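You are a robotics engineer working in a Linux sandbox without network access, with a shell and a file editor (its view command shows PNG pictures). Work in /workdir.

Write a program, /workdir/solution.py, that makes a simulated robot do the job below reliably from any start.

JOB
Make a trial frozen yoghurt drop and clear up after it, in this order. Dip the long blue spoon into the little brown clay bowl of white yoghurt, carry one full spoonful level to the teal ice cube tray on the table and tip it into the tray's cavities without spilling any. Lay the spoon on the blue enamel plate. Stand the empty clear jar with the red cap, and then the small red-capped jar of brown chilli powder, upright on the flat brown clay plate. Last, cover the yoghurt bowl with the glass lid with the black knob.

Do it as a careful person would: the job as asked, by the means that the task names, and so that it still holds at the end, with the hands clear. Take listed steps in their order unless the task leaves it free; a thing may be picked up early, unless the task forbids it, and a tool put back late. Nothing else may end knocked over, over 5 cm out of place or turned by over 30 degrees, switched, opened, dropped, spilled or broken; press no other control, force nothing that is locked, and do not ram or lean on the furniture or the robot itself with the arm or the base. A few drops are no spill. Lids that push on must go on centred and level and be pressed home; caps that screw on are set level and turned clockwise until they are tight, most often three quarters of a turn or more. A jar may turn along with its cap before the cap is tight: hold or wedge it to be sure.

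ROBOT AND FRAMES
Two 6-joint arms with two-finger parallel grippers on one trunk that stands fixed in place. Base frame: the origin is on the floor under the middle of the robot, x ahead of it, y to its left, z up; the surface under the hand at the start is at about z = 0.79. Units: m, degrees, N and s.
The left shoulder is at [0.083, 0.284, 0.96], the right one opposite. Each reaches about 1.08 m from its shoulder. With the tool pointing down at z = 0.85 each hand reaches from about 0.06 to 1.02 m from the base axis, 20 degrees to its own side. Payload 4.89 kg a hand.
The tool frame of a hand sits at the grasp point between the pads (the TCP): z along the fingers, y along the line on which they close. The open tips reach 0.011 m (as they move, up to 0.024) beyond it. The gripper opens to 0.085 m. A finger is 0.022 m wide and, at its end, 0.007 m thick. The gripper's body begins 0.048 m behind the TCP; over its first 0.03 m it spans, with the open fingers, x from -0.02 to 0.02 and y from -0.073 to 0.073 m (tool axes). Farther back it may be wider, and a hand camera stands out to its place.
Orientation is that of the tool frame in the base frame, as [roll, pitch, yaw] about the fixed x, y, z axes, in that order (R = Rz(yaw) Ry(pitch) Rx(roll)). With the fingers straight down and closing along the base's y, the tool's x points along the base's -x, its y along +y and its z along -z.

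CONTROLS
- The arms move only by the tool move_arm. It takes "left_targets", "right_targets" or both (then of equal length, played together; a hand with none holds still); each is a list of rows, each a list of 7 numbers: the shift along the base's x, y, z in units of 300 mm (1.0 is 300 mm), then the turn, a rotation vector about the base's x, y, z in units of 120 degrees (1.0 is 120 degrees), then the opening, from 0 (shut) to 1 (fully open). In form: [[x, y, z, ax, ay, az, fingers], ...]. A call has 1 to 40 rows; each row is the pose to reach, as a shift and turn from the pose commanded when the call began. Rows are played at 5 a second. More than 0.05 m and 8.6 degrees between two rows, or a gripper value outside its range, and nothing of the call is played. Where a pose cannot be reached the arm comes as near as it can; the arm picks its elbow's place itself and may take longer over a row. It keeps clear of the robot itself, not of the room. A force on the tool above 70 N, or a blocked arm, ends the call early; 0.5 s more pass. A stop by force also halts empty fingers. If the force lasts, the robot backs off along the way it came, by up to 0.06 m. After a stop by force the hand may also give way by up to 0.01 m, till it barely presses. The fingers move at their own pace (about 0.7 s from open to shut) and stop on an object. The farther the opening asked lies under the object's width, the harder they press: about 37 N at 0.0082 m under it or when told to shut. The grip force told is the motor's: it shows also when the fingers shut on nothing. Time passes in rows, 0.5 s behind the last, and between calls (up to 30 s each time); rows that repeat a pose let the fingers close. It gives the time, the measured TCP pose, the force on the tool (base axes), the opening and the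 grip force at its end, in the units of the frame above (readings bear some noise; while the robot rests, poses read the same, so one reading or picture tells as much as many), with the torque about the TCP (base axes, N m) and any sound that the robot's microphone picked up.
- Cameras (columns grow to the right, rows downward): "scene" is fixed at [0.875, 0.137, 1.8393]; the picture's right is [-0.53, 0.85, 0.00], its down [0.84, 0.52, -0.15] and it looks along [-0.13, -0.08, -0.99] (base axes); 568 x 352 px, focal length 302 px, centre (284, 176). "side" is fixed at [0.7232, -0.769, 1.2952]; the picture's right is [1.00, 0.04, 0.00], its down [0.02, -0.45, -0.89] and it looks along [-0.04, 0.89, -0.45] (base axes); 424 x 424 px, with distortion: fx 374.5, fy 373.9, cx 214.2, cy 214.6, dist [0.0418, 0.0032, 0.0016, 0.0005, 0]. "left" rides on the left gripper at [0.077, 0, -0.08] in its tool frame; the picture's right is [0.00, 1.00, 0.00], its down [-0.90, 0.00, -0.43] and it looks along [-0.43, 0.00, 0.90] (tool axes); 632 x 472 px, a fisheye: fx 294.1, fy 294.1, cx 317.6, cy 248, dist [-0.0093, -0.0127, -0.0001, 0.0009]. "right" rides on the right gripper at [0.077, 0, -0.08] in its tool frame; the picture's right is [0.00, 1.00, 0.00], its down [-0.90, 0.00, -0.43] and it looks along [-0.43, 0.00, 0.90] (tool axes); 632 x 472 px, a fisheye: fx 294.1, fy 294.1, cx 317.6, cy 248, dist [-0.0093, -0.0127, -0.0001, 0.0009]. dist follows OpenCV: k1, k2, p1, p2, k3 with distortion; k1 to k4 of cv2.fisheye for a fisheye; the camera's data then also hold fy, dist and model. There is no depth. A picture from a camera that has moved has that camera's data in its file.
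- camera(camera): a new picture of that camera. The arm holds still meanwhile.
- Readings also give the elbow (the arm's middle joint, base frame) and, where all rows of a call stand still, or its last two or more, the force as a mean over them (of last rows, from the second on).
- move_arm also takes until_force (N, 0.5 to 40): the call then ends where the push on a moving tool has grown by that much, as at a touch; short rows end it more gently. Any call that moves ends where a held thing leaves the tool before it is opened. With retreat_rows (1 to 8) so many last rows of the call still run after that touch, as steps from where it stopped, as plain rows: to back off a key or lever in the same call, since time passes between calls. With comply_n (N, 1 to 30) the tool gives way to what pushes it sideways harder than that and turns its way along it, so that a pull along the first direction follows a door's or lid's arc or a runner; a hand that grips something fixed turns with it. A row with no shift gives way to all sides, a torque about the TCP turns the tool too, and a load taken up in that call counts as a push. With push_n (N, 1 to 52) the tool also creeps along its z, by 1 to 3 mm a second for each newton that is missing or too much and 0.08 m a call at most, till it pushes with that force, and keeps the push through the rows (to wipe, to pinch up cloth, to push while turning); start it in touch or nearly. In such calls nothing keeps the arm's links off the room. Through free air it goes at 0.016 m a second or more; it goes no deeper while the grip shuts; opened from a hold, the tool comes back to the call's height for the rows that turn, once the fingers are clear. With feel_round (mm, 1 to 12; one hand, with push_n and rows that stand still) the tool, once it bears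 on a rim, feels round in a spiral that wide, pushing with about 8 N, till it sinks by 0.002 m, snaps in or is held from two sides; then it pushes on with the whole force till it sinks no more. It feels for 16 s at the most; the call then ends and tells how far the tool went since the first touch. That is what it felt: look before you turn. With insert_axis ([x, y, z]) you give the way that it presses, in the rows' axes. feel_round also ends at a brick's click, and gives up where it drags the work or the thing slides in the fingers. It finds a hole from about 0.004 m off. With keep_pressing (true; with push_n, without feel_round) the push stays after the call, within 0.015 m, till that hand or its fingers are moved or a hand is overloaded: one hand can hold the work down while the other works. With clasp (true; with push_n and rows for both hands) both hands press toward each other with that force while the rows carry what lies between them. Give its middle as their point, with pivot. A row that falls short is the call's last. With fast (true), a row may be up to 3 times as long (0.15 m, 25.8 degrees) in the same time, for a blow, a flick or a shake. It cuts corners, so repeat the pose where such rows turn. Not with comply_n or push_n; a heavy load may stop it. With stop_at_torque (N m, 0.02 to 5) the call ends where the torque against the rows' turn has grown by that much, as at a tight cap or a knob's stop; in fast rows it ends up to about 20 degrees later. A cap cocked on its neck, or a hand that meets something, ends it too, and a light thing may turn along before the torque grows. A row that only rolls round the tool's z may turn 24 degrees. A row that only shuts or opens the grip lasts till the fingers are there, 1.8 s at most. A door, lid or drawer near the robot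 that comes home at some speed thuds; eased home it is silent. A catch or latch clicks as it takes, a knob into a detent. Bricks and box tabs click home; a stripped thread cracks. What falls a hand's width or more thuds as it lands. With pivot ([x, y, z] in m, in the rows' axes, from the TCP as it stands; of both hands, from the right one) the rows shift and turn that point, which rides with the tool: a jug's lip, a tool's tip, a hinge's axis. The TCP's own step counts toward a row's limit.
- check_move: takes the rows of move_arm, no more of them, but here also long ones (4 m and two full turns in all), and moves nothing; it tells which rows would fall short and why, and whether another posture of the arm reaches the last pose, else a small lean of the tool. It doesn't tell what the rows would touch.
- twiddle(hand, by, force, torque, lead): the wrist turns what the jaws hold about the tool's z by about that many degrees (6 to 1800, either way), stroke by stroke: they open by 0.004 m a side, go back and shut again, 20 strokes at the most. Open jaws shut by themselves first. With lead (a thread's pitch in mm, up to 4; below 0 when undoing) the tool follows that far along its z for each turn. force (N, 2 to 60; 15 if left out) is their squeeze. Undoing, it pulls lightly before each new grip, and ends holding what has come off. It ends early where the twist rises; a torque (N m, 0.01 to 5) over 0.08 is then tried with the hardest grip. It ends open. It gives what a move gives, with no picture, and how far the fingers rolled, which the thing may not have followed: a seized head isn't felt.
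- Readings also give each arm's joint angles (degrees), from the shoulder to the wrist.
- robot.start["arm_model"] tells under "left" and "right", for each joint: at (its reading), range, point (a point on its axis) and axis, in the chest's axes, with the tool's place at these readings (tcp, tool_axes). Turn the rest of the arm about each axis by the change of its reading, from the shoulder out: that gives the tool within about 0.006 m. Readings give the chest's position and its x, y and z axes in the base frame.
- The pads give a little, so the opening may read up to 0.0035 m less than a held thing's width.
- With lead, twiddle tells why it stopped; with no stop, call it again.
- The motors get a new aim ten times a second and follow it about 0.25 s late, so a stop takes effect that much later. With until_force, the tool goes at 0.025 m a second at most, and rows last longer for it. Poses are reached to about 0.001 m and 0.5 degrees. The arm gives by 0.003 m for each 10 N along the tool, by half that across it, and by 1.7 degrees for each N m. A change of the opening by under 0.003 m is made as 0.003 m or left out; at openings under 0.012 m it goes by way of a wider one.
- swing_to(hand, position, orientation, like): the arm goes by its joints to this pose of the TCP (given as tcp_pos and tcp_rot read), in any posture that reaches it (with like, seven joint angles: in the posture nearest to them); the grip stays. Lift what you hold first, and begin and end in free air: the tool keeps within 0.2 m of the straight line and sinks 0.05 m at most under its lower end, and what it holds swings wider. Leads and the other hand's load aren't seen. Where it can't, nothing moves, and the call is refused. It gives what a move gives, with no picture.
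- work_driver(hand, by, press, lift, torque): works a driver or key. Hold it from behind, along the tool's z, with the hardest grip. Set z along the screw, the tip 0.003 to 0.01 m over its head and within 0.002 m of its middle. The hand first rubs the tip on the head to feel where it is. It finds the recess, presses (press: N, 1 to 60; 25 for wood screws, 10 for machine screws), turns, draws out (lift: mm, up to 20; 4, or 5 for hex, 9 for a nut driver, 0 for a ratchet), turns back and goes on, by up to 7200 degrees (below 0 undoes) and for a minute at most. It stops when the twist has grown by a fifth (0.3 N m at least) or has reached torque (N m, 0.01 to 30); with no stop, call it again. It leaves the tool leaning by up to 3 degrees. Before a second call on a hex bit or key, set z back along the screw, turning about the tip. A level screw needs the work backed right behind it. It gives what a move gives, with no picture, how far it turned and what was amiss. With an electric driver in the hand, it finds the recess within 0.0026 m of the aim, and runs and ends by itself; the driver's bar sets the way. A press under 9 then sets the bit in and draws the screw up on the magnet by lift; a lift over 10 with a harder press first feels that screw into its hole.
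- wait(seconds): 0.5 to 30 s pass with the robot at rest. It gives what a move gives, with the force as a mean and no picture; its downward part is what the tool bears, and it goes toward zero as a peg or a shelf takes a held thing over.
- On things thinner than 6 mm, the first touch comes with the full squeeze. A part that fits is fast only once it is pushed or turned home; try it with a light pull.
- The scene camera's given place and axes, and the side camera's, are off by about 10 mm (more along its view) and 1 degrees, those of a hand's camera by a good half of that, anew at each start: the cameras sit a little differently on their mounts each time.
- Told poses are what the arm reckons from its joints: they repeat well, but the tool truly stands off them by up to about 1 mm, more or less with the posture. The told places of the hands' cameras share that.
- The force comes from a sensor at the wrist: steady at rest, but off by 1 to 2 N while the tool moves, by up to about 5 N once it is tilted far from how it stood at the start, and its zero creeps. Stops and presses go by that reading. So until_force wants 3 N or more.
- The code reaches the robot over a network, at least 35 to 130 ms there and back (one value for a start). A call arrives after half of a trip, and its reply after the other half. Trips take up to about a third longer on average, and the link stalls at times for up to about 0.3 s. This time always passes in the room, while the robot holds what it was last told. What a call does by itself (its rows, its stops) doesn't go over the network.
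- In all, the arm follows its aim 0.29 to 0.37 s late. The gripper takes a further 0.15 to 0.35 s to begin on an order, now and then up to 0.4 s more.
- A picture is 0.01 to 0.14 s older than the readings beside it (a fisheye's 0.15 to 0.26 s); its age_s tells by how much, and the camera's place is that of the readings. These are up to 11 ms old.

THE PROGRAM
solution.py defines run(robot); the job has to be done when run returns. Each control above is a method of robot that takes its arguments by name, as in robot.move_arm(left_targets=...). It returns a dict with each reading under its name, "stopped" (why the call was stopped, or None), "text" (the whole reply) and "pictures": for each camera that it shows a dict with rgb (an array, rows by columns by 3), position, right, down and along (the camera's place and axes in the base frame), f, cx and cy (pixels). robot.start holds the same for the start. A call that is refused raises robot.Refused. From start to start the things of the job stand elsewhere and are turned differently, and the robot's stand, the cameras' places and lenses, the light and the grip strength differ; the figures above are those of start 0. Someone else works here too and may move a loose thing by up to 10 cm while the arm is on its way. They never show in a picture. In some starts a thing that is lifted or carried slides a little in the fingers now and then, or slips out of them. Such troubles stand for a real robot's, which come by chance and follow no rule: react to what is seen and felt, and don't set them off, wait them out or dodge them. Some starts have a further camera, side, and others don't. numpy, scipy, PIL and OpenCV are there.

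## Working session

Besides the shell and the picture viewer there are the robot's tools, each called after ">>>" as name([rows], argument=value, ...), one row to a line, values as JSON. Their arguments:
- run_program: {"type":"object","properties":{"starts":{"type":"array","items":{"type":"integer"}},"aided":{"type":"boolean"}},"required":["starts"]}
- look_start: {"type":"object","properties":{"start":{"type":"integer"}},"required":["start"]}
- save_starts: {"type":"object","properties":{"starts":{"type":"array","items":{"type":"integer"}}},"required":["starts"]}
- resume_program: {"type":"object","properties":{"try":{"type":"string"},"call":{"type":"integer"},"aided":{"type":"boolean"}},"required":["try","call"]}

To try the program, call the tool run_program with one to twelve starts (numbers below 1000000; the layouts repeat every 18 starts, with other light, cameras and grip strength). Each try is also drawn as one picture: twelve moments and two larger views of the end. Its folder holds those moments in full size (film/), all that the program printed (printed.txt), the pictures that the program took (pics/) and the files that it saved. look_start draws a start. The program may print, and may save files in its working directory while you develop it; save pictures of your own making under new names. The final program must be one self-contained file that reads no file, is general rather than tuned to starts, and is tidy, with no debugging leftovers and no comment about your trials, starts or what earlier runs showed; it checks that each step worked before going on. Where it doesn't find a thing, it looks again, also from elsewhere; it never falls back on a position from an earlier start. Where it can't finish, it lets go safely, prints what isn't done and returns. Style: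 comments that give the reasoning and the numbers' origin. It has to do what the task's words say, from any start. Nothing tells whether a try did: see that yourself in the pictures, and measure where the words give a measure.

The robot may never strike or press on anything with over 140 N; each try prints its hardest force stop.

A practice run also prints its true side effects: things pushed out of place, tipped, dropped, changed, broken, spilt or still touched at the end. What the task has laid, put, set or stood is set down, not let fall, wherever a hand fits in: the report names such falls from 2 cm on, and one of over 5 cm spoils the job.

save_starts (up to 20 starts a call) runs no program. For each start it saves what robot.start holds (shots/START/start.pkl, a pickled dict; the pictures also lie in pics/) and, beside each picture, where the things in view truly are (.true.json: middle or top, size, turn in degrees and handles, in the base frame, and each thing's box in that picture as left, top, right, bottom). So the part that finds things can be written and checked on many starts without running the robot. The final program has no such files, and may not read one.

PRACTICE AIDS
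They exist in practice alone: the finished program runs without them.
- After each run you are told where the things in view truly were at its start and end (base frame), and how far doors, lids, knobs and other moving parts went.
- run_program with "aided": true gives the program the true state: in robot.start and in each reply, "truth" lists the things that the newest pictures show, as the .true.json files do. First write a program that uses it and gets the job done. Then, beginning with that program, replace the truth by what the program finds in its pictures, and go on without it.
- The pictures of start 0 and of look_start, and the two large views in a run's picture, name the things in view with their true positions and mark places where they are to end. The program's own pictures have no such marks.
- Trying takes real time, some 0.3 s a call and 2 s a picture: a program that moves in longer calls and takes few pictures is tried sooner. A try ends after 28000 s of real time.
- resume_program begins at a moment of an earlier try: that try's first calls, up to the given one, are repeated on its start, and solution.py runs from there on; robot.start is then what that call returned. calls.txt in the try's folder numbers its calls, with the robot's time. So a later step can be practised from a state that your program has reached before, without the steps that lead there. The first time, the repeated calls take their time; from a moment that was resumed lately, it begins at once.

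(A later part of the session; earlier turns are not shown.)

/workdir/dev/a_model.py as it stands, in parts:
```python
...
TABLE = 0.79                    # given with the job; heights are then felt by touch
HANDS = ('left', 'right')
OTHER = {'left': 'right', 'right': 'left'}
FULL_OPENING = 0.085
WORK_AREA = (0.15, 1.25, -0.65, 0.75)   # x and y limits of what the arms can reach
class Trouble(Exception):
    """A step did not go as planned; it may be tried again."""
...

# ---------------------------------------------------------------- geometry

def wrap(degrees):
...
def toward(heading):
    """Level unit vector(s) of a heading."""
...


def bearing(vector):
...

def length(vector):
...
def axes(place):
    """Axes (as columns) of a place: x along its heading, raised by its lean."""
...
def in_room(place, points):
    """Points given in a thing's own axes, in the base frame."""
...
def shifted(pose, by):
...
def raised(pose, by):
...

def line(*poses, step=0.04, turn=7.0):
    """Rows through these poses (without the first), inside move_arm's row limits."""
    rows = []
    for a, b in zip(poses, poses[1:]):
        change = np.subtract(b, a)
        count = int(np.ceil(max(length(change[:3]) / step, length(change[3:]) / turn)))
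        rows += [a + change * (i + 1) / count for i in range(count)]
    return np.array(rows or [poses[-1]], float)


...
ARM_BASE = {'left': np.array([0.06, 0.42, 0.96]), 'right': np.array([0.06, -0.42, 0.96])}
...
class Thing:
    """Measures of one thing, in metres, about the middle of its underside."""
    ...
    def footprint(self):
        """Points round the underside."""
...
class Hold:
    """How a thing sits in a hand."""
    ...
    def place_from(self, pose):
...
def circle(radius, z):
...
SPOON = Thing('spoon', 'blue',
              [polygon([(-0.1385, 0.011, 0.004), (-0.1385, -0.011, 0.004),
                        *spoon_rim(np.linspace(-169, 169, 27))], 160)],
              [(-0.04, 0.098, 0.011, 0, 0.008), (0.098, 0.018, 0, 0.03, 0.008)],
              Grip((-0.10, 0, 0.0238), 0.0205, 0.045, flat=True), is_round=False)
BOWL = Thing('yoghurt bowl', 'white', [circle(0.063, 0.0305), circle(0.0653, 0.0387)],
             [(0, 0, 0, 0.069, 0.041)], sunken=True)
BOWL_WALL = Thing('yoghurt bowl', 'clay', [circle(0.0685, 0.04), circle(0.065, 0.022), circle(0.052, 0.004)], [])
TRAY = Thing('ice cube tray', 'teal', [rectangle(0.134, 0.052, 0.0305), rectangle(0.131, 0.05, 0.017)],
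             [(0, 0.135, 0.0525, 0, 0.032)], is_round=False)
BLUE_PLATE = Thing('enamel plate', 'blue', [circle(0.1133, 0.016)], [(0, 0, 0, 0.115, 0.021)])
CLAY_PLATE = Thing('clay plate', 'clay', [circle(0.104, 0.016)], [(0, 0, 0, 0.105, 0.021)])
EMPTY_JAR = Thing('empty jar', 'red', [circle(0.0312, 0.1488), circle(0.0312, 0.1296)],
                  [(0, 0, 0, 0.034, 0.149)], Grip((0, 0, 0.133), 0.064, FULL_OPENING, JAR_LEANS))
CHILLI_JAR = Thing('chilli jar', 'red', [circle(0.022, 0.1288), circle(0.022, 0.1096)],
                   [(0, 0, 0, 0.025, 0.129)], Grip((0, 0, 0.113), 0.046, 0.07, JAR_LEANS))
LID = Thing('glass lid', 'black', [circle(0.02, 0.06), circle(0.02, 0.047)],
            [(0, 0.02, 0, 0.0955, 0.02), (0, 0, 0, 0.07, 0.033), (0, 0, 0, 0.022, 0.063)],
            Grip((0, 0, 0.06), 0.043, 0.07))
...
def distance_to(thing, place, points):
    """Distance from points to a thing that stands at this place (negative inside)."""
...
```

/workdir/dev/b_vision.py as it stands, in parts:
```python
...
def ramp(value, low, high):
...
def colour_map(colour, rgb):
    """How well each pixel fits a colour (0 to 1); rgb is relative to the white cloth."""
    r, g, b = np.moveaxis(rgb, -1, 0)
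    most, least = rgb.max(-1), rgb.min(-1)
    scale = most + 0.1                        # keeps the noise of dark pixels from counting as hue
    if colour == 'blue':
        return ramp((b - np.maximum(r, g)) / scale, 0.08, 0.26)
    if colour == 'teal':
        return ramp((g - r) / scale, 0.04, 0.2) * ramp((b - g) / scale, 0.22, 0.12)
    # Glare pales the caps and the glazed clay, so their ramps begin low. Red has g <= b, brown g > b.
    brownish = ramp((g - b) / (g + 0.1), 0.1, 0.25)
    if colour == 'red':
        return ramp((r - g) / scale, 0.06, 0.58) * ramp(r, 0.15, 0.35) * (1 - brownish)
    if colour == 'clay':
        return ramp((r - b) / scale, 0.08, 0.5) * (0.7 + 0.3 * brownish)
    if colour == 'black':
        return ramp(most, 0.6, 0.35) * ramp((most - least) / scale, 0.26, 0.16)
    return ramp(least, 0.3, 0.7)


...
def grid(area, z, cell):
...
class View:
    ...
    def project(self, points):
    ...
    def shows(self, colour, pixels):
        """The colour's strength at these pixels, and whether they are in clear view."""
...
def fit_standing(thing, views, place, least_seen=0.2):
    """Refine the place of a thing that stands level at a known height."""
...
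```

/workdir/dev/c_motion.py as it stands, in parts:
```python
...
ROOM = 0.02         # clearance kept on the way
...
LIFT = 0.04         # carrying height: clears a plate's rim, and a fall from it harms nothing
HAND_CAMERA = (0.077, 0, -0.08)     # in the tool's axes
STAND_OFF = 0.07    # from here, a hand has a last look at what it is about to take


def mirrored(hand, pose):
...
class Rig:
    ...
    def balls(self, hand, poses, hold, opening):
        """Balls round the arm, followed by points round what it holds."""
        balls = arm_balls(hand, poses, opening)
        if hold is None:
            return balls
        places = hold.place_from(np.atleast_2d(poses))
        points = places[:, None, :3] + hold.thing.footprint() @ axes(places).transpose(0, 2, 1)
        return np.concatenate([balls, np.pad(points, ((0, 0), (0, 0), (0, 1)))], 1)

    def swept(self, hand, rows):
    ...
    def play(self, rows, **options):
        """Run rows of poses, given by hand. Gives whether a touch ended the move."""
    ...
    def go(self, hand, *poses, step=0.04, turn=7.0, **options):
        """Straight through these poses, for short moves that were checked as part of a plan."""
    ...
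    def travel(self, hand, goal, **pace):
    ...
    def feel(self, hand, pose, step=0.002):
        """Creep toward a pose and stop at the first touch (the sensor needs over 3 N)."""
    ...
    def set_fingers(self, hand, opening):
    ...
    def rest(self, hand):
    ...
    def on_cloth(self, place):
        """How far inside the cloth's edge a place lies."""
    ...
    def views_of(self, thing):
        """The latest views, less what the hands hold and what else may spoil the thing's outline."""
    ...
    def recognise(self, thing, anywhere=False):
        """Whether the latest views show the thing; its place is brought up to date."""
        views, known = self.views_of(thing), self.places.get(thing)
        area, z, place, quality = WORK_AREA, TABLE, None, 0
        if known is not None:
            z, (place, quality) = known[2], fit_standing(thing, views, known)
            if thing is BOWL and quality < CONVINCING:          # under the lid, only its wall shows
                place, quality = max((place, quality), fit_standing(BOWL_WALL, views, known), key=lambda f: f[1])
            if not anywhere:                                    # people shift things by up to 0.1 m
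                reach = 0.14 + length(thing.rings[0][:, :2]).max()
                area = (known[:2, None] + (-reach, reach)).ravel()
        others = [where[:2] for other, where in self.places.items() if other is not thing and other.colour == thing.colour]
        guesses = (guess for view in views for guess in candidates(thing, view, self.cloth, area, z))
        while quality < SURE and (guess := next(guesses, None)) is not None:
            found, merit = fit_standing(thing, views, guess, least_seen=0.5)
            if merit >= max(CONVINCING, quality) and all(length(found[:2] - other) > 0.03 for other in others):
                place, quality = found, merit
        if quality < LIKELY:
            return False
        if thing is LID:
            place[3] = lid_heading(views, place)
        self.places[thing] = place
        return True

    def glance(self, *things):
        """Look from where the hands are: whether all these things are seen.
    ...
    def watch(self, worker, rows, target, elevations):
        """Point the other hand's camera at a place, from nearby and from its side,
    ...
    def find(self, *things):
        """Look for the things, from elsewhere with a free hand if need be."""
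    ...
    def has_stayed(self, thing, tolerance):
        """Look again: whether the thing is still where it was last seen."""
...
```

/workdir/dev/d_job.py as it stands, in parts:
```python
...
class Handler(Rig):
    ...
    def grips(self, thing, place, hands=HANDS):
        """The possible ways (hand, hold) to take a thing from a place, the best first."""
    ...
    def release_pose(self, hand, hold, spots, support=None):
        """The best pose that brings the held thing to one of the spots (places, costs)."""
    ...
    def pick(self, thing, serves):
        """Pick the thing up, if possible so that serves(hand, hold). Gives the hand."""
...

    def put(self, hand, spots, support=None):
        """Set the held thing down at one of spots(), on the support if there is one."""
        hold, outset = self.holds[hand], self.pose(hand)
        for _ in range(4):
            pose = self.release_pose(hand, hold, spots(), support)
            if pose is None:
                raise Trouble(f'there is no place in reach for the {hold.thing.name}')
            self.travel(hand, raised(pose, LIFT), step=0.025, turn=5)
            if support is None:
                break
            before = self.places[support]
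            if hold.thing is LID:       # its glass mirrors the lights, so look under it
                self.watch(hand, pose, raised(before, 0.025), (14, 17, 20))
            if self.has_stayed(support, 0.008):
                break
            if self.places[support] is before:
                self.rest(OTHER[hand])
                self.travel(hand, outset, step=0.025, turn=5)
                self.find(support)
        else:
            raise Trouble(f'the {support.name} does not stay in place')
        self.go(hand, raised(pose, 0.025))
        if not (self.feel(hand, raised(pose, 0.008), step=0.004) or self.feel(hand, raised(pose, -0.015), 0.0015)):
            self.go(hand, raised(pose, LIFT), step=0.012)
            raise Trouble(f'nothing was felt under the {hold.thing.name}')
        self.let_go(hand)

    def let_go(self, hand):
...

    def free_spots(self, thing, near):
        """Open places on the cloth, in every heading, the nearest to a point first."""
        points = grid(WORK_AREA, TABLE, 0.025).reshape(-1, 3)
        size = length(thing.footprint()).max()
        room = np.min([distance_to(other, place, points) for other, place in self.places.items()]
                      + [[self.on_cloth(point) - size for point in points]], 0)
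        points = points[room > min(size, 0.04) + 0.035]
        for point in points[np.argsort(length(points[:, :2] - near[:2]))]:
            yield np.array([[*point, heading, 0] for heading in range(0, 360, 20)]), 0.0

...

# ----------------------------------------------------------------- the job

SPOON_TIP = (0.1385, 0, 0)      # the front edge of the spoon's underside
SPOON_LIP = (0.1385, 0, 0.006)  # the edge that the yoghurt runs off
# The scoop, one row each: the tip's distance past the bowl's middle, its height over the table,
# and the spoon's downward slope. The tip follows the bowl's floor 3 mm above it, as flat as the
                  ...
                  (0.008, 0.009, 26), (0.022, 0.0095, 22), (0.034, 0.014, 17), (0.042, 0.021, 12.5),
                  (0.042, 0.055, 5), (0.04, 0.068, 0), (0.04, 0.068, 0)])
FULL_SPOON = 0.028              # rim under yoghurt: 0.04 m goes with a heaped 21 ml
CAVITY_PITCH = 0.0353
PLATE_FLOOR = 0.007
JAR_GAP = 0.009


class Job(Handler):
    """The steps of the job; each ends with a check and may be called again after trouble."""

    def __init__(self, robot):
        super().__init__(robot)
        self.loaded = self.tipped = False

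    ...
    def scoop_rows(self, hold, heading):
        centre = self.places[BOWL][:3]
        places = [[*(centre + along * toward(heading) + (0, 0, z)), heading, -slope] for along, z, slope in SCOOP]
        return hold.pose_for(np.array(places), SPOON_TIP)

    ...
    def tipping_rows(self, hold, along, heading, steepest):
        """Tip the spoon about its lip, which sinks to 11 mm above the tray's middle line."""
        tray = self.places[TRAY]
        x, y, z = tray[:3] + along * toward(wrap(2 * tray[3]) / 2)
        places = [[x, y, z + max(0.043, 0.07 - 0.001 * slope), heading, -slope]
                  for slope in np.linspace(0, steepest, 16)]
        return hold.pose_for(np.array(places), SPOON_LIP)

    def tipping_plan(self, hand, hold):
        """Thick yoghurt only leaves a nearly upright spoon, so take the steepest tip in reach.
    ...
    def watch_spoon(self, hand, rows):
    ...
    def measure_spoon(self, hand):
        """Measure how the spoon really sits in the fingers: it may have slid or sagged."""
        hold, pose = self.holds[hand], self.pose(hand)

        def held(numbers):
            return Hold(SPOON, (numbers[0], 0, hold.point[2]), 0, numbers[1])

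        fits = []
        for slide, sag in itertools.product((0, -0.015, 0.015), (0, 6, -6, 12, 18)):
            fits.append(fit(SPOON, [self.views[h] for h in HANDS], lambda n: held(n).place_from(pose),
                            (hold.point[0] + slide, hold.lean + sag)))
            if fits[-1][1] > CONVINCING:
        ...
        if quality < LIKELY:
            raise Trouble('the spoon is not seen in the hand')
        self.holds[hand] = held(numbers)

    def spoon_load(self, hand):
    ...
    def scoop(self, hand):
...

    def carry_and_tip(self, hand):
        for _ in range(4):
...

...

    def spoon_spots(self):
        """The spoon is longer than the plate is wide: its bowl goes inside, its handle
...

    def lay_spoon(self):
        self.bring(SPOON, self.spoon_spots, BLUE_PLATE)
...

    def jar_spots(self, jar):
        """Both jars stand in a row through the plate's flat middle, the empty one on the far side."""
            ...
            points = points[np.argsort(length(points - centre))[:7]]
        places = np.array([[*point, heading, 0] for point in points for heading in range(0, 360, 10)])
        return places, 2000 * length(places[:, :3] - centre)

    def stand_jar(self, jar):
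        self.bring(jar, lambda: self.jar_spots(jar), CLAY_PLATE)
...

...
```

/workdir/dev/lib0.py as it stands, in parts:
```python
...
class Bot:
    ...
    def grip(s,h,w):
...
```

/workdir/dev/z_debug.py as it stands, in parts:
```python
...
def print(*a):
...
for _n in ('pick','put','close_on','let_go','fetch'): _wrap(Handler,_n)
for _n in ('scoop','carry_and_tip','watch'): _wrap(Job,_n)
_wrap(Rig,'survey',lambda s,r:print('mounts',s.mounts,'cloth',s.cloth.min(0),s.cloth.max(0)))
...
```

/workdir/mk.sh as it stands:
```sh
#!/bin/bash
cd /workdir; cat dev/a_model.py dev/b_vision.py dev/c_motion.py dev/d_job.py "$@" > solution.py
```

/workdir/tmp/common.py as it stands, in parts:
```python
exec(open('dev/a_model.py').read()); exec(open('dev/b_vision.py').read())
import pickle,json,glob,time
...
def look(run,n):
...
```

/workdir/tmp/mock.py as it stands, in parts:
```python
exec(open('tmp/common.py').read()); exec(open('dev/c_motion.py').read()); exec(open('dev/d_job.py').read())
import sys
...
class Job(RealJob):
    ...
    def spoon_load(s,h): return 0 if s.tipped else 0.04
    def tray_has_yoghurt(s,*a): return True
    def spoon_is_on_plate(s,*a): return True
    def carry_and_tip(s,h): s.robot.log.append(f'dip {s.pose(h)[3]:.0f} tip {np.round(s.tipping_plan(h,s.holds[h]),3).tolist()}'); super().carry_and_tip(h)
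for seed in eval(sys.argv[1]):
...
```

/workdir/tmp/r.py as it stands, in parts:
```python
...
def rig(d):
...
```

View /workdir/tmp/m.png

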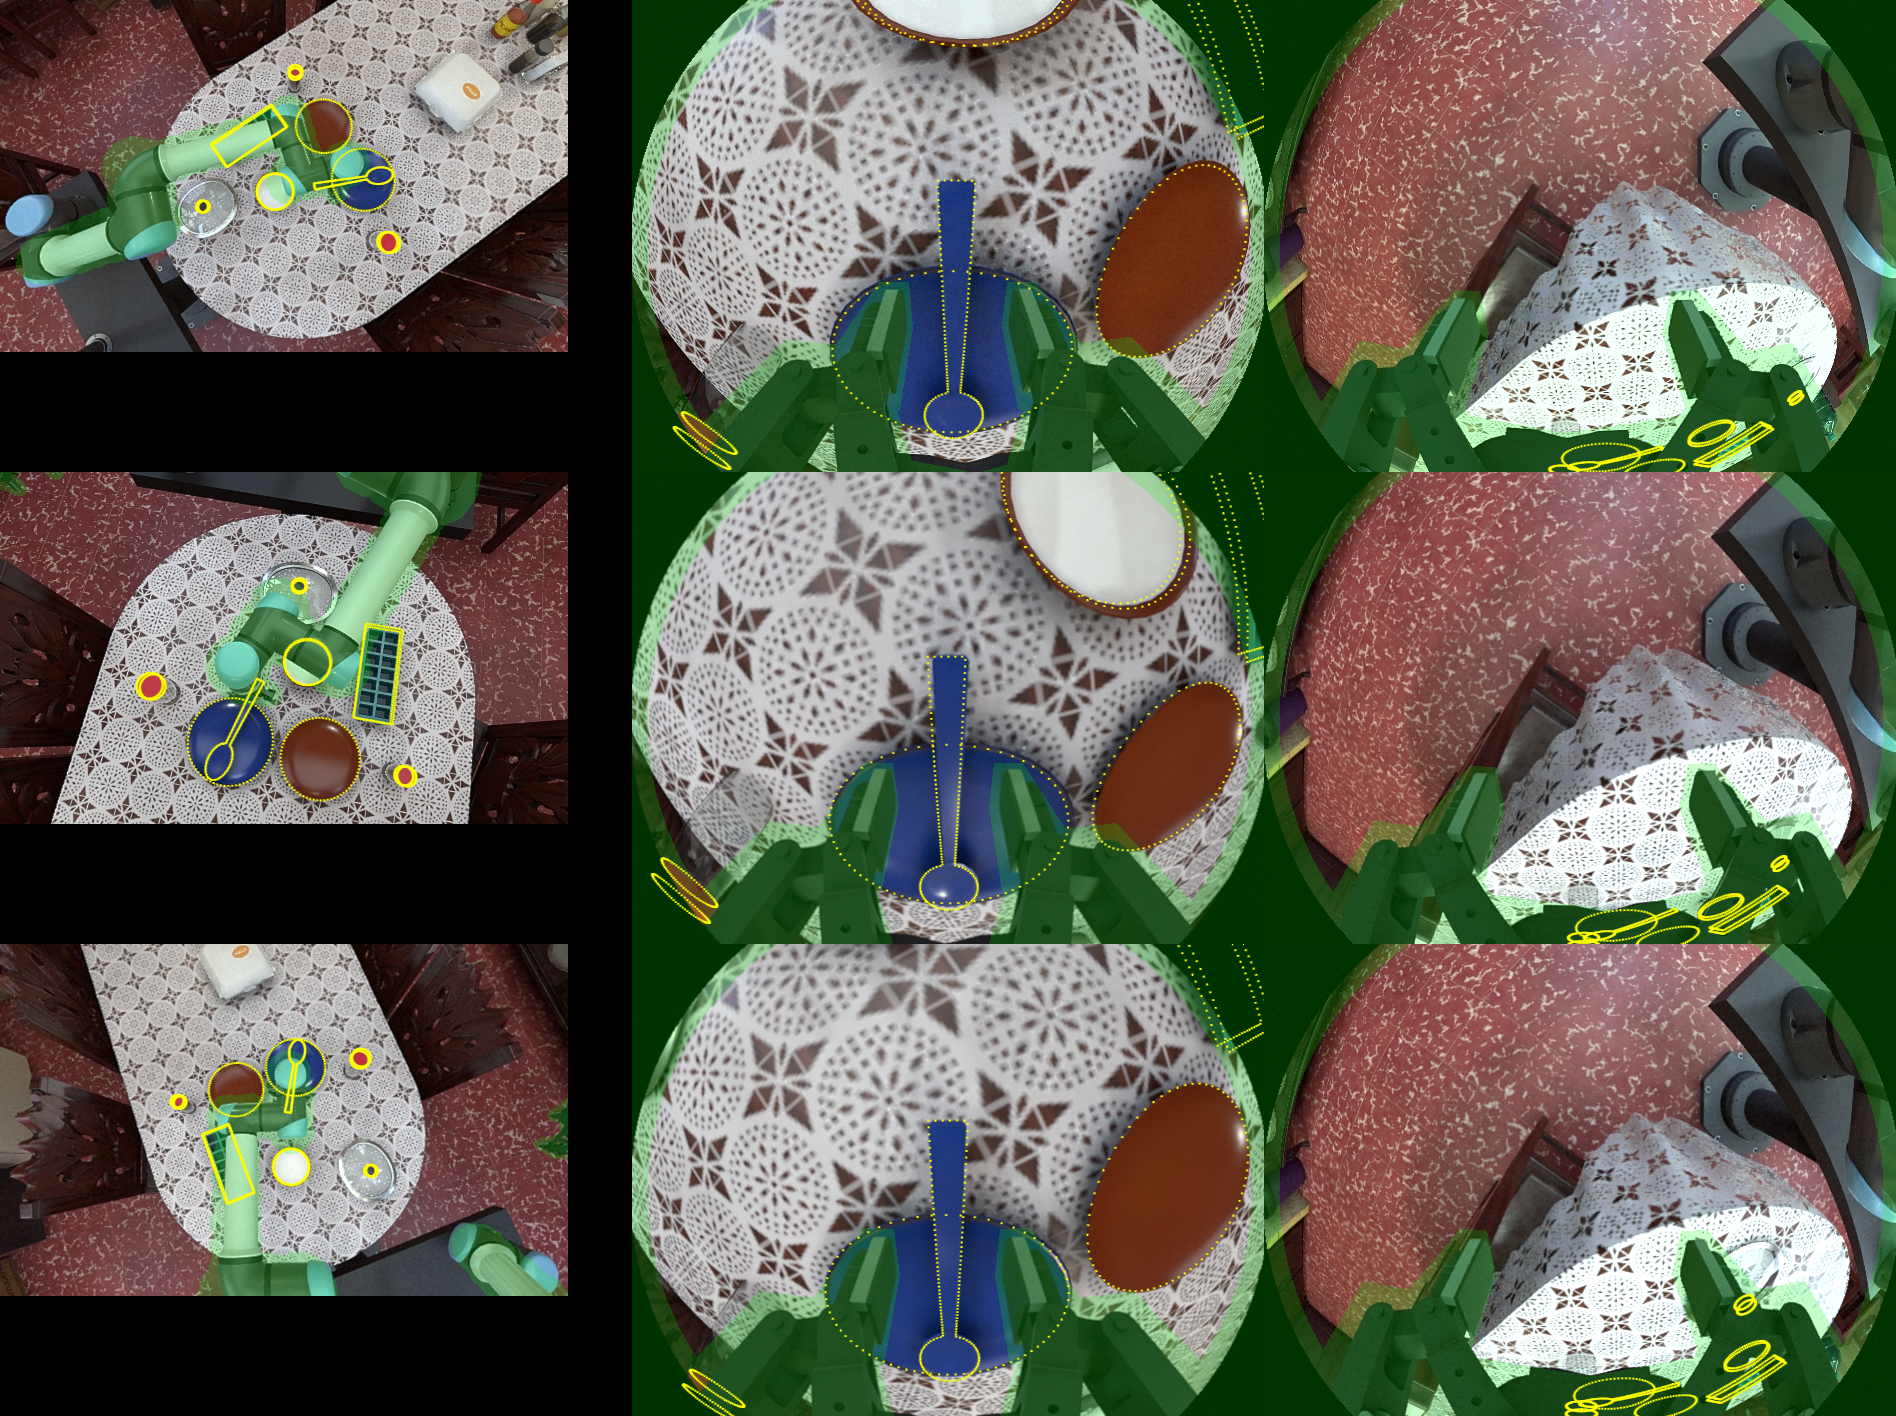

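```bash
cd /workdir; python - <<'E'
import re
p='dev/a_model.py'; s=open(p).read()
s=s.replace("BOWL_WALL = Thing('yoghurt bowl', 'clay', [circle(0.0685, 0.04), circle(0.065, 0.022), circle(0.052, 0.004)], [])",
"BOWL_WALL = Thing('yoghurt bowl', 'shaded clay',\n                  [circle(0.069, 0.0403), circle(0.0637, 0.025), circle(0.0542, 0.012), circle(0.037, 0)], [])")
open(p,'w').write(s)
p='dev/b_vision.py'; s=open(p).read()
s=s.replace("    return ramp(least, 0.3, 0.7)\n","    if colour == 'shaded clay':\n        return np.maximum(colour_map('clay', rgb), ramp(most, 0.3, 0.12))\n    return ramp(least, 0.3, 0.7)\n")
open(p,'w').write(s)
E
cat > tmp/t6.py <<'E'
exec(open('tmp/r.py').read())
for run in sorted(glob.glob('runs/023*')):
    for f in sorted(glob.glob(run+'/v*.pkl'))[-4:]:
        d=look(run[5:]+'/',int(f[-7:-4]))
        if LID in [o.thing for o in d['H'].values()] or f==sorted(glob.glob(run+'/v*.pkl'))[-1]:
            j=rig(d); t=d['truth']['nut bowl']; p=np.array([*t['centre'][:2],TABLE,0,0]); out=[]
            for col in ('clay','shaded clay'):
                BOWL_WALL.colour=col
                q,m=fit_standing(BOWL_WALL,j.views_of(BOWL),shifted(p,(0.003,-0.003,0)))
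                w=[fit_standing(BOWL_WALL,j.views_of(BOWL),shifted(p,r*toward(a))) for r in (0.025,0.04,0.07) for a in range(0,360,45)]
                out.append(f"{col}: {(1000*(q-p)[:2]).round(1)} q{m:.2f} false {max([m for q,m in w if length((q-p)[:2])>0.012]+[0]):.2f}")
            q,m=fit_standing(BOWL,j.views_of(BOWL),shifted(p,(0.003,-0.003,0)))
            print(f[5:],*out,'white',(1000*(q-p)[:2]).round(1),round(m,2))
E
python tmp/t6.py; grep -n "look\|load\|carry\|scoop" runs/020_start0/log.txt | head -30
```

```text
023_start2/v037.pkl clay: [-1.1  1. ] q0.95 false 0.53 shaded clay: [-1.1  0.8] q0.95 false 0.51 white [-1.3 -6.8] 0.5
023_start2/v038.pkl clay: [-1.3  0.3] q0.17 false 0.15 shaded clay: [-0.8  0.6] q0.17 false 0.22 white [-4.9 15.9] 0.3
023_start3/v035.pkl clay: [-3.  -0.5] q0.58 false 0.00 shaded clay: [-2.6 -1.2] q0.68 false 0.42 white [-1.7  3.6] 0.41
023_start3/v036.pkl clay: [-3.2 -0.1] q0.13 false 0.11 shaded clay: [-3.  -0.6] q0.13 false 0.15 white [ 11.2 -25.7] 0.15
023_start4/v035.pkl clay: [-1.6  2. ] q0.83 false 0.35 shaded clay: [-1.6  2.3] q0.94 false 0.40 white [ 0.4 -3.2] 0.35
023_start4/v036.pkl clay: [-1.6  1.9] q0.15 false 0.10 shaded clay: [-6.6 -5.5] q0.12 false 0.15 white [10.9 37.1] 0.23
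023_start5/v035.pkl clay: [ 0.4 -0.1] q0.89 false 0.59 shaded clay: [ 0.4 -0.1] q0.89 false 0.63 white [-0.1 -4.2] 0.48
023_start5/v036.pkl clay: [-0.2 -0.4] q0.94 false 0.55 shaded clay: [-0.  -0.4] q0.94 false 0.44 white [ 1.  -6.9] 0.38
023_start5/v037.pkl clay: [-0.3 -0.6] q0.17 false 0.13 shaded clay: [-0.  -0.2] q0.17 false 0.19 white [ 8.4 -0.8] 0.25
023_start6/v037.pkl clay: [-1.1 -0.3] q0.61 false 0.20 shaded clay: [-0.9 -0.1] q0.70 false 0.49 white [-0.6  5.7] 0.39
023_start6/v038.pkl clay: [-1.1  0. ] q0.15 false 0.12 shaded clay: [-1.  -0.2] q0.15 false 0.15 white [ -2.8 -20.1] 0.18
023_start7/v035.pkl clay: [-0.4  1.6] q0.98 false 0.47 shaded clay: [-0.4  1.6] q0.98 false 0.53 white [ 0.2 -4.2] 0.58
023_start7/v036.pkl clay: [-0.5  1.7] q0.14 false 0.12 shaded clay: [-0.4  1.7] q0.15 false 0.16 white [12.8 20.7] 0.2grep: runs/020_start0/log.txt: No such file or directory
```

```bash
cd /workdir; cp -r dev dev_bak1; python - <<'E'
p='dev/c_motion.py'; s=open(p).read()
s=s.replace('''STAND_OFF = 0.07    # from here, a hand has a last look at what it is about to take
''','''STAND_OFF = 0.07    # from here, a hand has a last look at what it is about to take
SAG = 5             # degrees; with ROOM, this lets a spoon droop by 10 between the pads
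''')
s=s.replace('''        places = hold.place_from(np.atleast_2d(poses))
        points = places[:, None, :3] + hold.thing.footprint() @ axes(places).transpose(0, 2, 1)
        return np.concatenate([balls, np.pad(points, ((0, 0), (0, 0), (0, 1)))], 1)
''','''        for sag in (0, SAG) if hold.thing.grip.flat else (0,):
            places = hold.place_from(np.atleast_2d(poses) - (0, 0, 0, 0, sag))
            points = places[:, None, :3] + hold.thing.footprint() @ axes(places).transpose(0, 2, 1)
            balls = np.concatenate([balls, np.pad(points, ((0, 0), (0, 0), (0, 1)))], 1)
        return balls
''')
s=s.replace('''            z, (place, quality) = known[2], fit_standing(thing, views, known)
''','''            # On its plate, only the end of the spoon's handle stands out.
            place, quality = fit_standing(thing, views, known, 0.1 if thing is SPOON else 0.2)
''')
s=s.replace('''                area = (known[:2, None] + (-reach, reach)).ravel()
''','''                area, z = (known[:2, None] + (-reach, reach)).ravel(), known[2]
''')
open(p,'w').write(s)

p='dev/b_vision.py'; s=open(p).read()
s+='''

def white_area(view, place):
    """Area of the tray's top in which something white shows."""
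    cell = 0.002
    white, clear = view.shows('white', view.project(in_room(place, grid((-0.125, 0.125, -0.044, 0.044), 0.03, cell))))
    return cell ** 2 * ((white > 0.3) & clear).sum()
'''
open(p,'w').write(s)

p='dev/d_job.py'; s=open(p).read()
a=s.index('    def put(self'); b=s.index('        self.go(hand, raised(pose, 0.025))')
s=s[:a]+'''    def put(self, hand, spots, support=None):
        """Set the held thing down at one of spots(), on the support if there is one."""
        hold, outset, only_hidden = self.holds[hand], self.pose(hand), False
        for _ in range(4):
            pose = self.release_pose(hand, hold, spots(), support)
            if pose is None:
                raise Trouble(f'there is no place in reach for the {hold.thing.name}')
            self.travel(hand, raised(pose, LIFT), step=0.025, turn=5)
            if support is None:
                break
            before = self.places[support]
            if hold.thing is LID:       # its glass mirrors the lights, so look under it
                with contextlib.suppress(NoWay):
                    self.watch(hand, pose, raised(before, 0.025), (14, 17, 20))
            if self.has_stayed(support, 0.008) or (only_hidden and self.places[support] is before):
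                break
            if self.places[support] is before:      # not seen: step back to tell moved from hidden
                self.rest(OTHER[hand])
                self.travel(hand, outset, step=0.025, turn=5)
                self.find(support)
                only_hidden = length(self.places[support][:2] - before[:2]) < 0.008
        else:
            raise Trouble(f'the {support.name} does not stay in place')
'''+s[b:]
a=s.index('    def free_spots'); b=s.index('# ----------------------------------------------------------------- the job')
s=s[:a]+'''    def put_aside(self, hand, near, suits=lambda place: True):
        """Set the held thing on open cloth, at the suitable place that is nearest to a point."""
        hold, points = self.holds[hand], grid(WORK_AREA, TABLE, 0.025).reshape(-1, 3)
        size = length(hold.thing.footprint()).max()
        room = np.min([distance_to(other, place, points) for other, place in self.places.items()]
                      + [[self.on_cloth(point) - size for point in points]], 0)
        points = points[room > min(size, 0.04) + 0.035]
        for point in points[np.argsort(length(points[:, :2] - near[:2]))[:80]]:
            spots = in_all_headings([point]), 0.0
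            pose = self.release_pose(hand, hold, spots)
            if pose is not None and suits(hold.place_from(pose)):
                return self.put(hand, lambda: spots)
        raise Trouble(f'there is no free place for the {hold.thing.name}')

    def fetch(self, thing, serves):
        """Get the thing into a hand so that serves(hand, hold), and give that hand.
        Where one arm can't reach both ends, the thing changes hands by way of the table."""
        for _ in range(3):
            hand = next((h for h, hold in self.holds.items() if hold.thing is thing), None) or self.pick(thing, serves)
            if serves(hand, self.holds[hand]):
                return hand
            takers = [(h, lean) for h in HANDS for lean in thing.grip.leans
                      if serves(h, Hold(thing, thing.grip.point, 0, lean))]
            if not takers:
                break
            # Aim well inside the taker's reach, on its line to where the thing is now.
            base = ARM_BASE[takers[0][0]]
            self.put_aside(hand, base + 0.8 * toward(bearing(self.pose(hand)[:3] - base)),
                           lambda place: any((h, hold.lean) in takers for h, hold in self.grips(thing, place)))
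        raise Trouble(f'the {thing.name} cannot be brought where it is needed')


'''+s[b:]
s=s.replace('''SPOON_LIP = (0.1385, 0, 0.006)  # the edge that the yoghurt runs off
''','')
s=s.replace("(0.042, 0.055, 5), (0.04, 0.068, 0), (0.04, 0.068, 0)])","(0.042, 0.055, 5), (0.04, 0.068, 0), (0.04, 0.078, 0), (0.04, 0.083, 0)])")
s=s.replace("self.loaded = self.tipped = False","self.tipped = False")
s=s.replace("max(0.043, 0.07 - 0.001 * slope)","max(0.043, 0.078 - 0.0007 * slope)").replace("SPOON_LIP)","SPOON_TIP)")
a=s.index('    def carry_and_tip'); b=s.index('    def spoon_spots')
s=s[:a]+'''    def carry(self, hand):
        """Bring the level spoon over the tray and the other hand to watch it; gives the tipping plan."""
        for _ in range(4):
            plan = self.tipping_plan(hand, self.holds[hand])
            if plan is None:
                raise Trouble('the spoon cannot be tipped over the tray')
            rows = self.tipping_rows(self.holds[hand], *plan)
            try:
                self.travel(hand, rows[0], step=0.025, turn=5)
            except NoWay:
                self.rest(OTHER[hand])
                self.travel(hand, rows[0], step=0.025, turn=5)
            self.watch_spoon(hand, rows)
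            if self.has_stayed(TRAY, 0.012):
                self.measure_spoon(hand)
                return plan
            self.find(TRAY)
        raise Trouble('the tray does not stay in place')

    def tip(self, hand, plan):
        # Pause at a third of the slope, where nothing runs yet, to check the aim once more.
        rows = self.tipping_rows(self.holds[hand], *plan)
        self.go(hand, *rows[:6])
        if not self.has_stayed(TRAY, 0.012):
            self.go(hand, *rows[5::-1])
            raise Trouble('the tray has moved')
        with contextlib.suppress(Unseen):
            self.measure_spoon(hand)
        rows = self.tipping_rows(self.holds[hand], *plan)
        self.tipped = True
        self.go(hand, *rows[5:])
        # Let it run off, then jog the last bead off the lip.
        down, up = rows[-1], raised(rows[-1], 0.02)
        self.play({hand: [down] * 3 + [up, up, down, down] * 2})
        self.go(hand, *rows[::-1])

    def make_drop(self):
        hand = self.fetch(SPOON, self.can_make_drop)
        if not self.tipped:         # one spoonful only, however often this step is tried
            self.find(BOWL, TRAY)
            self.scoop(hand)
        plan = self.carry(hand)
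        if not self.tipped and self.spoon_load(hand) < FULL_SPOON / 2:
            raise Trouble('the spoon has not arrived full')
        self.tip(hand, plan)
        self.glance(TRAY)
        self.measure_spoon(hand)
        if self.spoon_load(hand) > EMPTY_SPOON:
            raise Trouble('yoghurt is left on the spoon')

    def check_tray(self):
        """Look steeply into the cavities under the spoon's tip."""
        for hand, hold in self.holds.items():
            tip = in_room(hold.place_from(self.pose(hand)), SPOON_TIP)
            with contextlib.suppress(NoWay):
                self.watch(hand, self.pose(hand), np.r_[tip[:2], TABLE + 0.03, self.pose(hand)[3:]], (65, 55, 75))
        self.glance(TRAY)
        print('NOTE tray', [round(1e4 * white_area(view, self.places[TRAY]), 1) for view in self.views_of(TRAY)])

    # Clearing up

'''+s[b:]
a=s.index('    def lay_spoon'); b=s.index('    def jar_spots')
s=s[:a]+s[b:]
s=s.replace("places = np.array([[*point, heading, 0] for point in points for heading in range(0, 360, 10)])","places = in_all_headings(points)")
a=s.index('    def stand_jar')
s=s[:a]+'''    def spots(self, thing):
        """The places (and their costs) where a thing may end."""
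        if thing is LID:            # it lies flat on the bowl's rim
            return in_all_headings([self.places[BOWL][:3] + (0, 0, 0.041)]), 0.0
        return self.spoon_spots() if thing is SPOON else self.jar_spots(thing)

    def is_cleared_away(self, thing):
        support, tolerance = DESTINATIONS[thing]
        return length(self.places[thing][:2] - self.places[support][:2]) < tolerance

    def clear_away(self, thing):
        support = DESTINATIONS[thing][0]
        self.find(support)
        hand = self.fetch(thing, lambda h, hold: self.release_pose(h, hold, self.spots(thing), support) is not None)
        self.rest(OTHER[hand])
        self.put(hand, lambda: self.spots(thing), support)
        self.find(thing)
        if not self.is_cleared_away(thing):
            raise Trouble(f'the {thing.name} is not well on the {support.name}')

    def clear_hands(self):
        for hand in HANDS:
            self.rest(hand)

    def review(self):
        """With the hands away, see that everything still is as it was left."""
        self.clear_hands()
        self.find(BLUE_PLATE, CLAY_PLATE, *DESTINATIONS)
        for thing in DESTINATIONS:
            if not self.is_cleared_away(thing):
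                self.clear_away(thing)
        self.clear_hands()

    # When something goes wrong

    def recover(self):
        """Lift empty hands clear of the table and open them."""
        for hand in HANDS:
            with contextlib.suppress(Trouble):
                if hand not in self.holds:
                    self.go(hand, raised(self.pose(hand), 0.05 * (self.pose(hand)[2] < TABLE + 0.2)), step=0.015)
                    self.set_fingers(hand, FULL_OPENING)

    def give_up(self):
        """Set down whatever is held, on open cloth or else where the hand is, and withdraw."""
        for hand in list(self.holds):
            with contextlib.suppress(Trouble):
                self.rest(OTHER[hand])
                self.put_aside(hand, self.pose(hand))
            if hand in self.holds:
                height = self.holds[hand].place_from(self.pose(hand))[2] - TABLE
                self.feel(hand, raised(self.pose(hand), -height - 0.01), step=0.004)
                self.let_go(hand)
        self.clear_hands()

    def attempt(self, name, step, tries=3):
        for _ in range(tries):
            try:
                step()
                return True
            except Trouble as trouble:
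                print(f'Trouble while trying to {name}: {trouble}.')
                self.recover()
        return False


def run(robot):
    job = Job(robot)
    steps = [('find the things', job.survey),
             ('tip a spoonful of yoghurt into the tray', job.make_drop),
             ('see the yoghurt in the tray', job.check_tray),
             ('lay the spoon on the enamel plate', lambda: job.clear_away(SPOON)),
             ('stand the empty jar on the clay plate', lambda: job.clear_away(EMPTY_JAR)),
             ('stand the chilli jar on the clay plate', lambda: job.clear_away(CHILLI_JAR)),
             ('cover the bowl with the lid', lambda: job.clear_away(LID)),
             ('look everything over with the hands away', job.review)]
    for done, (name, step) in enumerate(steps):
        if not job.attempt(name, step):
            job.attempt('let go and withdraw', job.give_up, tries=1)
            print('Not done: ' + '; '.join(name for name, _ in steps[done:]) + '.')
            return
    print('The job is done.')
'''
s=s.replace('''CAVITY_PITCH = 0.0353
''','''EMPTY_SPOON = 0.008
CAVITY_PITCH = 0.0353
''').replace('''JAR_GAP = 0.009
''','''JAR_GAP = 0.009
# What each thing ends on, and how far off that support's middle it may be.
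DESTINATIONS = {SPOON: (BLUE_PLATE, 0.09), EMPTY_JAR: (CLAY_PLATE, 0.06),
                CHILLI_JAR: (CLAY_PLATE, 0.065), LID: (BOWL, 0.015)}
''').replace("raise Trouble('the spoon is not seen in the hand')","raise Unseen('the spoon is not seen in the hand')")
open(p,'w').write(s)

p='dev/a_model.py'; s=open(p).read()
s=s.replace('''# ---------------------------------------------------------------- geometry
''','''class Unseen(Trouble):
    """The pictures do not show what was looked for."""


# ---------------------------------------------------------------- geometry
''')
s=s.replace('''def line(*poses''','''def in_all_headings(points):
    return np.array([[*point, heading, 0] for point in points for heading in range(0, 360, 10)])


def line(*poses''')
open(p,'w').write(s)
p='dev/z_debug.py'; s=open(p).read()
s=s.replace("('scoop','carry_and_tip','watch')","('scoop','carry','tip','watch','check_tray','review','give_up')")
open(p,'w').write(s)
p='tmp/mock.py'; s=open(p).read()
s=s.replace("    def tray_has_yoghurt(s,*a): return True\n    def spoon_is_on_plate(s,*a): return True\n","")
s=s.replace("def carry_and_tip(s,h)","def carry(s,h)").replace("; super().carry_and_tip(h)","; return super().carry(h)")
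open(p,'w').write(s)
E
(python tmp/mock.py "[0]" "range(9)" > tmp/a.txt 2>&1 &  python tmp/mock.py "[0]" "range(9,18)" > tmp/b.txt 2>&1; wait); cat tmp/a.txt tmp/b.txt | sed 's/NOTE tray \[\]//' | tr '\n' ' ' | cut -c1-3000
```

```text
0 0   The job is done.     sim 234 cpu 1 9 0 1   The job is done.     sim 242 cpu 2 9 0 2   The job is done.     sim 232 cpu 1 9 0 3   The job is done.     sim 223 cpu 1 9 0 4   The job is done.     sim 230 cpu 1 9 0 5   The job is done.     sim 225 cpu 1 9 0 6   The job is done.     sim 223 cpu 1 9 0 7   The job is done.     sim 229 cpu 1 9 0 8   The job is done.     sim 228 cpu 1 9 0 9   The job is done.     sim 241 cpu 1 9 0 10   The job is done.     sim 245 cpu 2 9 0 11   The job is done.     sim 233 cpu 1 9 0 12   The job is done.     sim 228 cpu 1 9 0 13   The job is done.     sim 231 cpu 1 9 0 14   The job is done.     sim 223 cpu 1 9 0 15   The job is done.     sim 230 cpu 1 9 0 16   The job is done.     sim 223 cpu 1 9 0 17   The job is done.     sim 223 cpu 1 9 
```

```bash
cd /workdir; (python tmp/mock.py "range(1,7)" "range(18)" > tmp/a.txt 2>&1 &  python tmp/mock.py "range(7,13)" "range(18)" > tmp/b.txt 2>&1; wait); cat > tmp/mf.py <<'E'
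import re,sys
t=open('tmp/a.txt').read()+open('tmp/b.txt').read()
R=re.split(r'(?<=\n)(?=\d+ \d+ )',t); print(len(R))
for r in R:
    if 'Trouble' in r or 'Error' in r or not r.strip().endswith(' 9'): print(re.sub(r'\s+',' ',r.replace('NOTE tray []','').replace('Trouble while trying to','T:'))[:330])
E
python tmp/mf.py; ./mk.sh dev/z_debug.py
```

```text
216
2 0 empty jar by [0.08 0.01] The job is done. sim 271 cpu 2 11 
2 7 empty jar by [ 0.05 -0.05] The job is done. sim 268 cpu 2 11 
2 10 enamel plate by [ 0.02 -0.06] T: lay the spoon on the enamel plate: no clear way for the left hand. T: lay the spoon on the enamel plate: no clear way for the left hand. T: lay the spoon on the enamel plate: no clear way for the left hand. Not done: lay the spoon on the enamel plate; stand the empty jar on the clay plate; s
3 11 enamel plate by [ 0.09 -0.01] T: lay the spoon on the enamel plate: no clear way for the left hand. T: lay the spoon on the enamel plate: no clear way for the left hand. T: lay the spoon on the enamel plate: no clear way for the left hand. Not done: lay the spoon on the enamel plate; stand the empty jar on the clay plate; s
4 1 clay plate by [0.06 0.02] The job is done. sim 267 cpu 2 11 
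4 10 enamel plate by [ 0.06 -0.07] T: lay the spoon on the enamel plate: no clear way for the left hand. T: lay the spoon on the enamel plate: no clear way for the left hand. T: lay the spoon on the enamel plate: no clear way for the left hand. Not done: lay the spoon on the enamel plate; stand the empty jar on the clay plate; s
4 15 enamel plate by [ 0.04 -0.07] T: lay the spoon on the enamel plate: no clear way for the left hand. T: lay the spoon on the enamel plate: no clear way for the left hand. T: lay the spoon on the enamel plate: no clear way for the left hand. Not done: lay the spoon on the enamel plate; stand the empty jar on the clay plate; s
5 10 enamel plate by [0.06 0. ] T: lay the spoon on the enamel plate: no clear way for the left hand. T: lay the spoon on the enamel plate: no clear way for the left hand. T: lay the spoon on the enamel plate: no clear way for the left hand. Not done: lay the spoon on the enamel plate; stand the empty jar on the clay plate; stan
7 11 enamel plate by [ 0.05 -0.02] T: lay the spoon on the enamel plate: no clear way for the left hand. T: lay the spoon on the enamel plate: no clear way for the left hand. T: lay the spoon on the enamel plate: no clear way for the left hand. Not done: lay the spoon on the enamel plate; stand the empty jar on the clay plate; s
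8 1 clay plate by [0.04 0.04] The job is done. sim 266 cpu 2 11 
10 2 spoon by [-0. -0.06] T: tip a spoonful of yoghurt into the tray: no hand can get at the spoon. T: tip a spoonful of yoghurt into the tray: no hand can get at the spoon. T: tip a spoonful of yoghurt into the tray: no hand can get at the spoon. Not done: tip a spoonful of yoghurt into the tray; see the yoghurt in the tray; la
10 9 yoghurt bowl by [ 0.03 -0.05] T: tip a spoonful of yoghurt into the tray: no hand can get at the spoon. T: tip a spoonful of yoghurt into the tray: no hand can get at the spoon. T: tip a spoonful of yoghurt into the tray: no hand can get at the spoon. Not done: tip a spoonful of yoghurt into the tray; see the yoghurt in the
10 11 enamel plate by [ 0.1 -0.01] T: lay the spoon on the enamel plate: the spoon cannot be brought where it is needed. T: lay the spoon on the enamel plate: the spoon cannot be brought where it is needed. T: lay the spoon on the enamel plate: the spoon cannot be brought where it is needed. Not done: lay the spoon on the enamel
```

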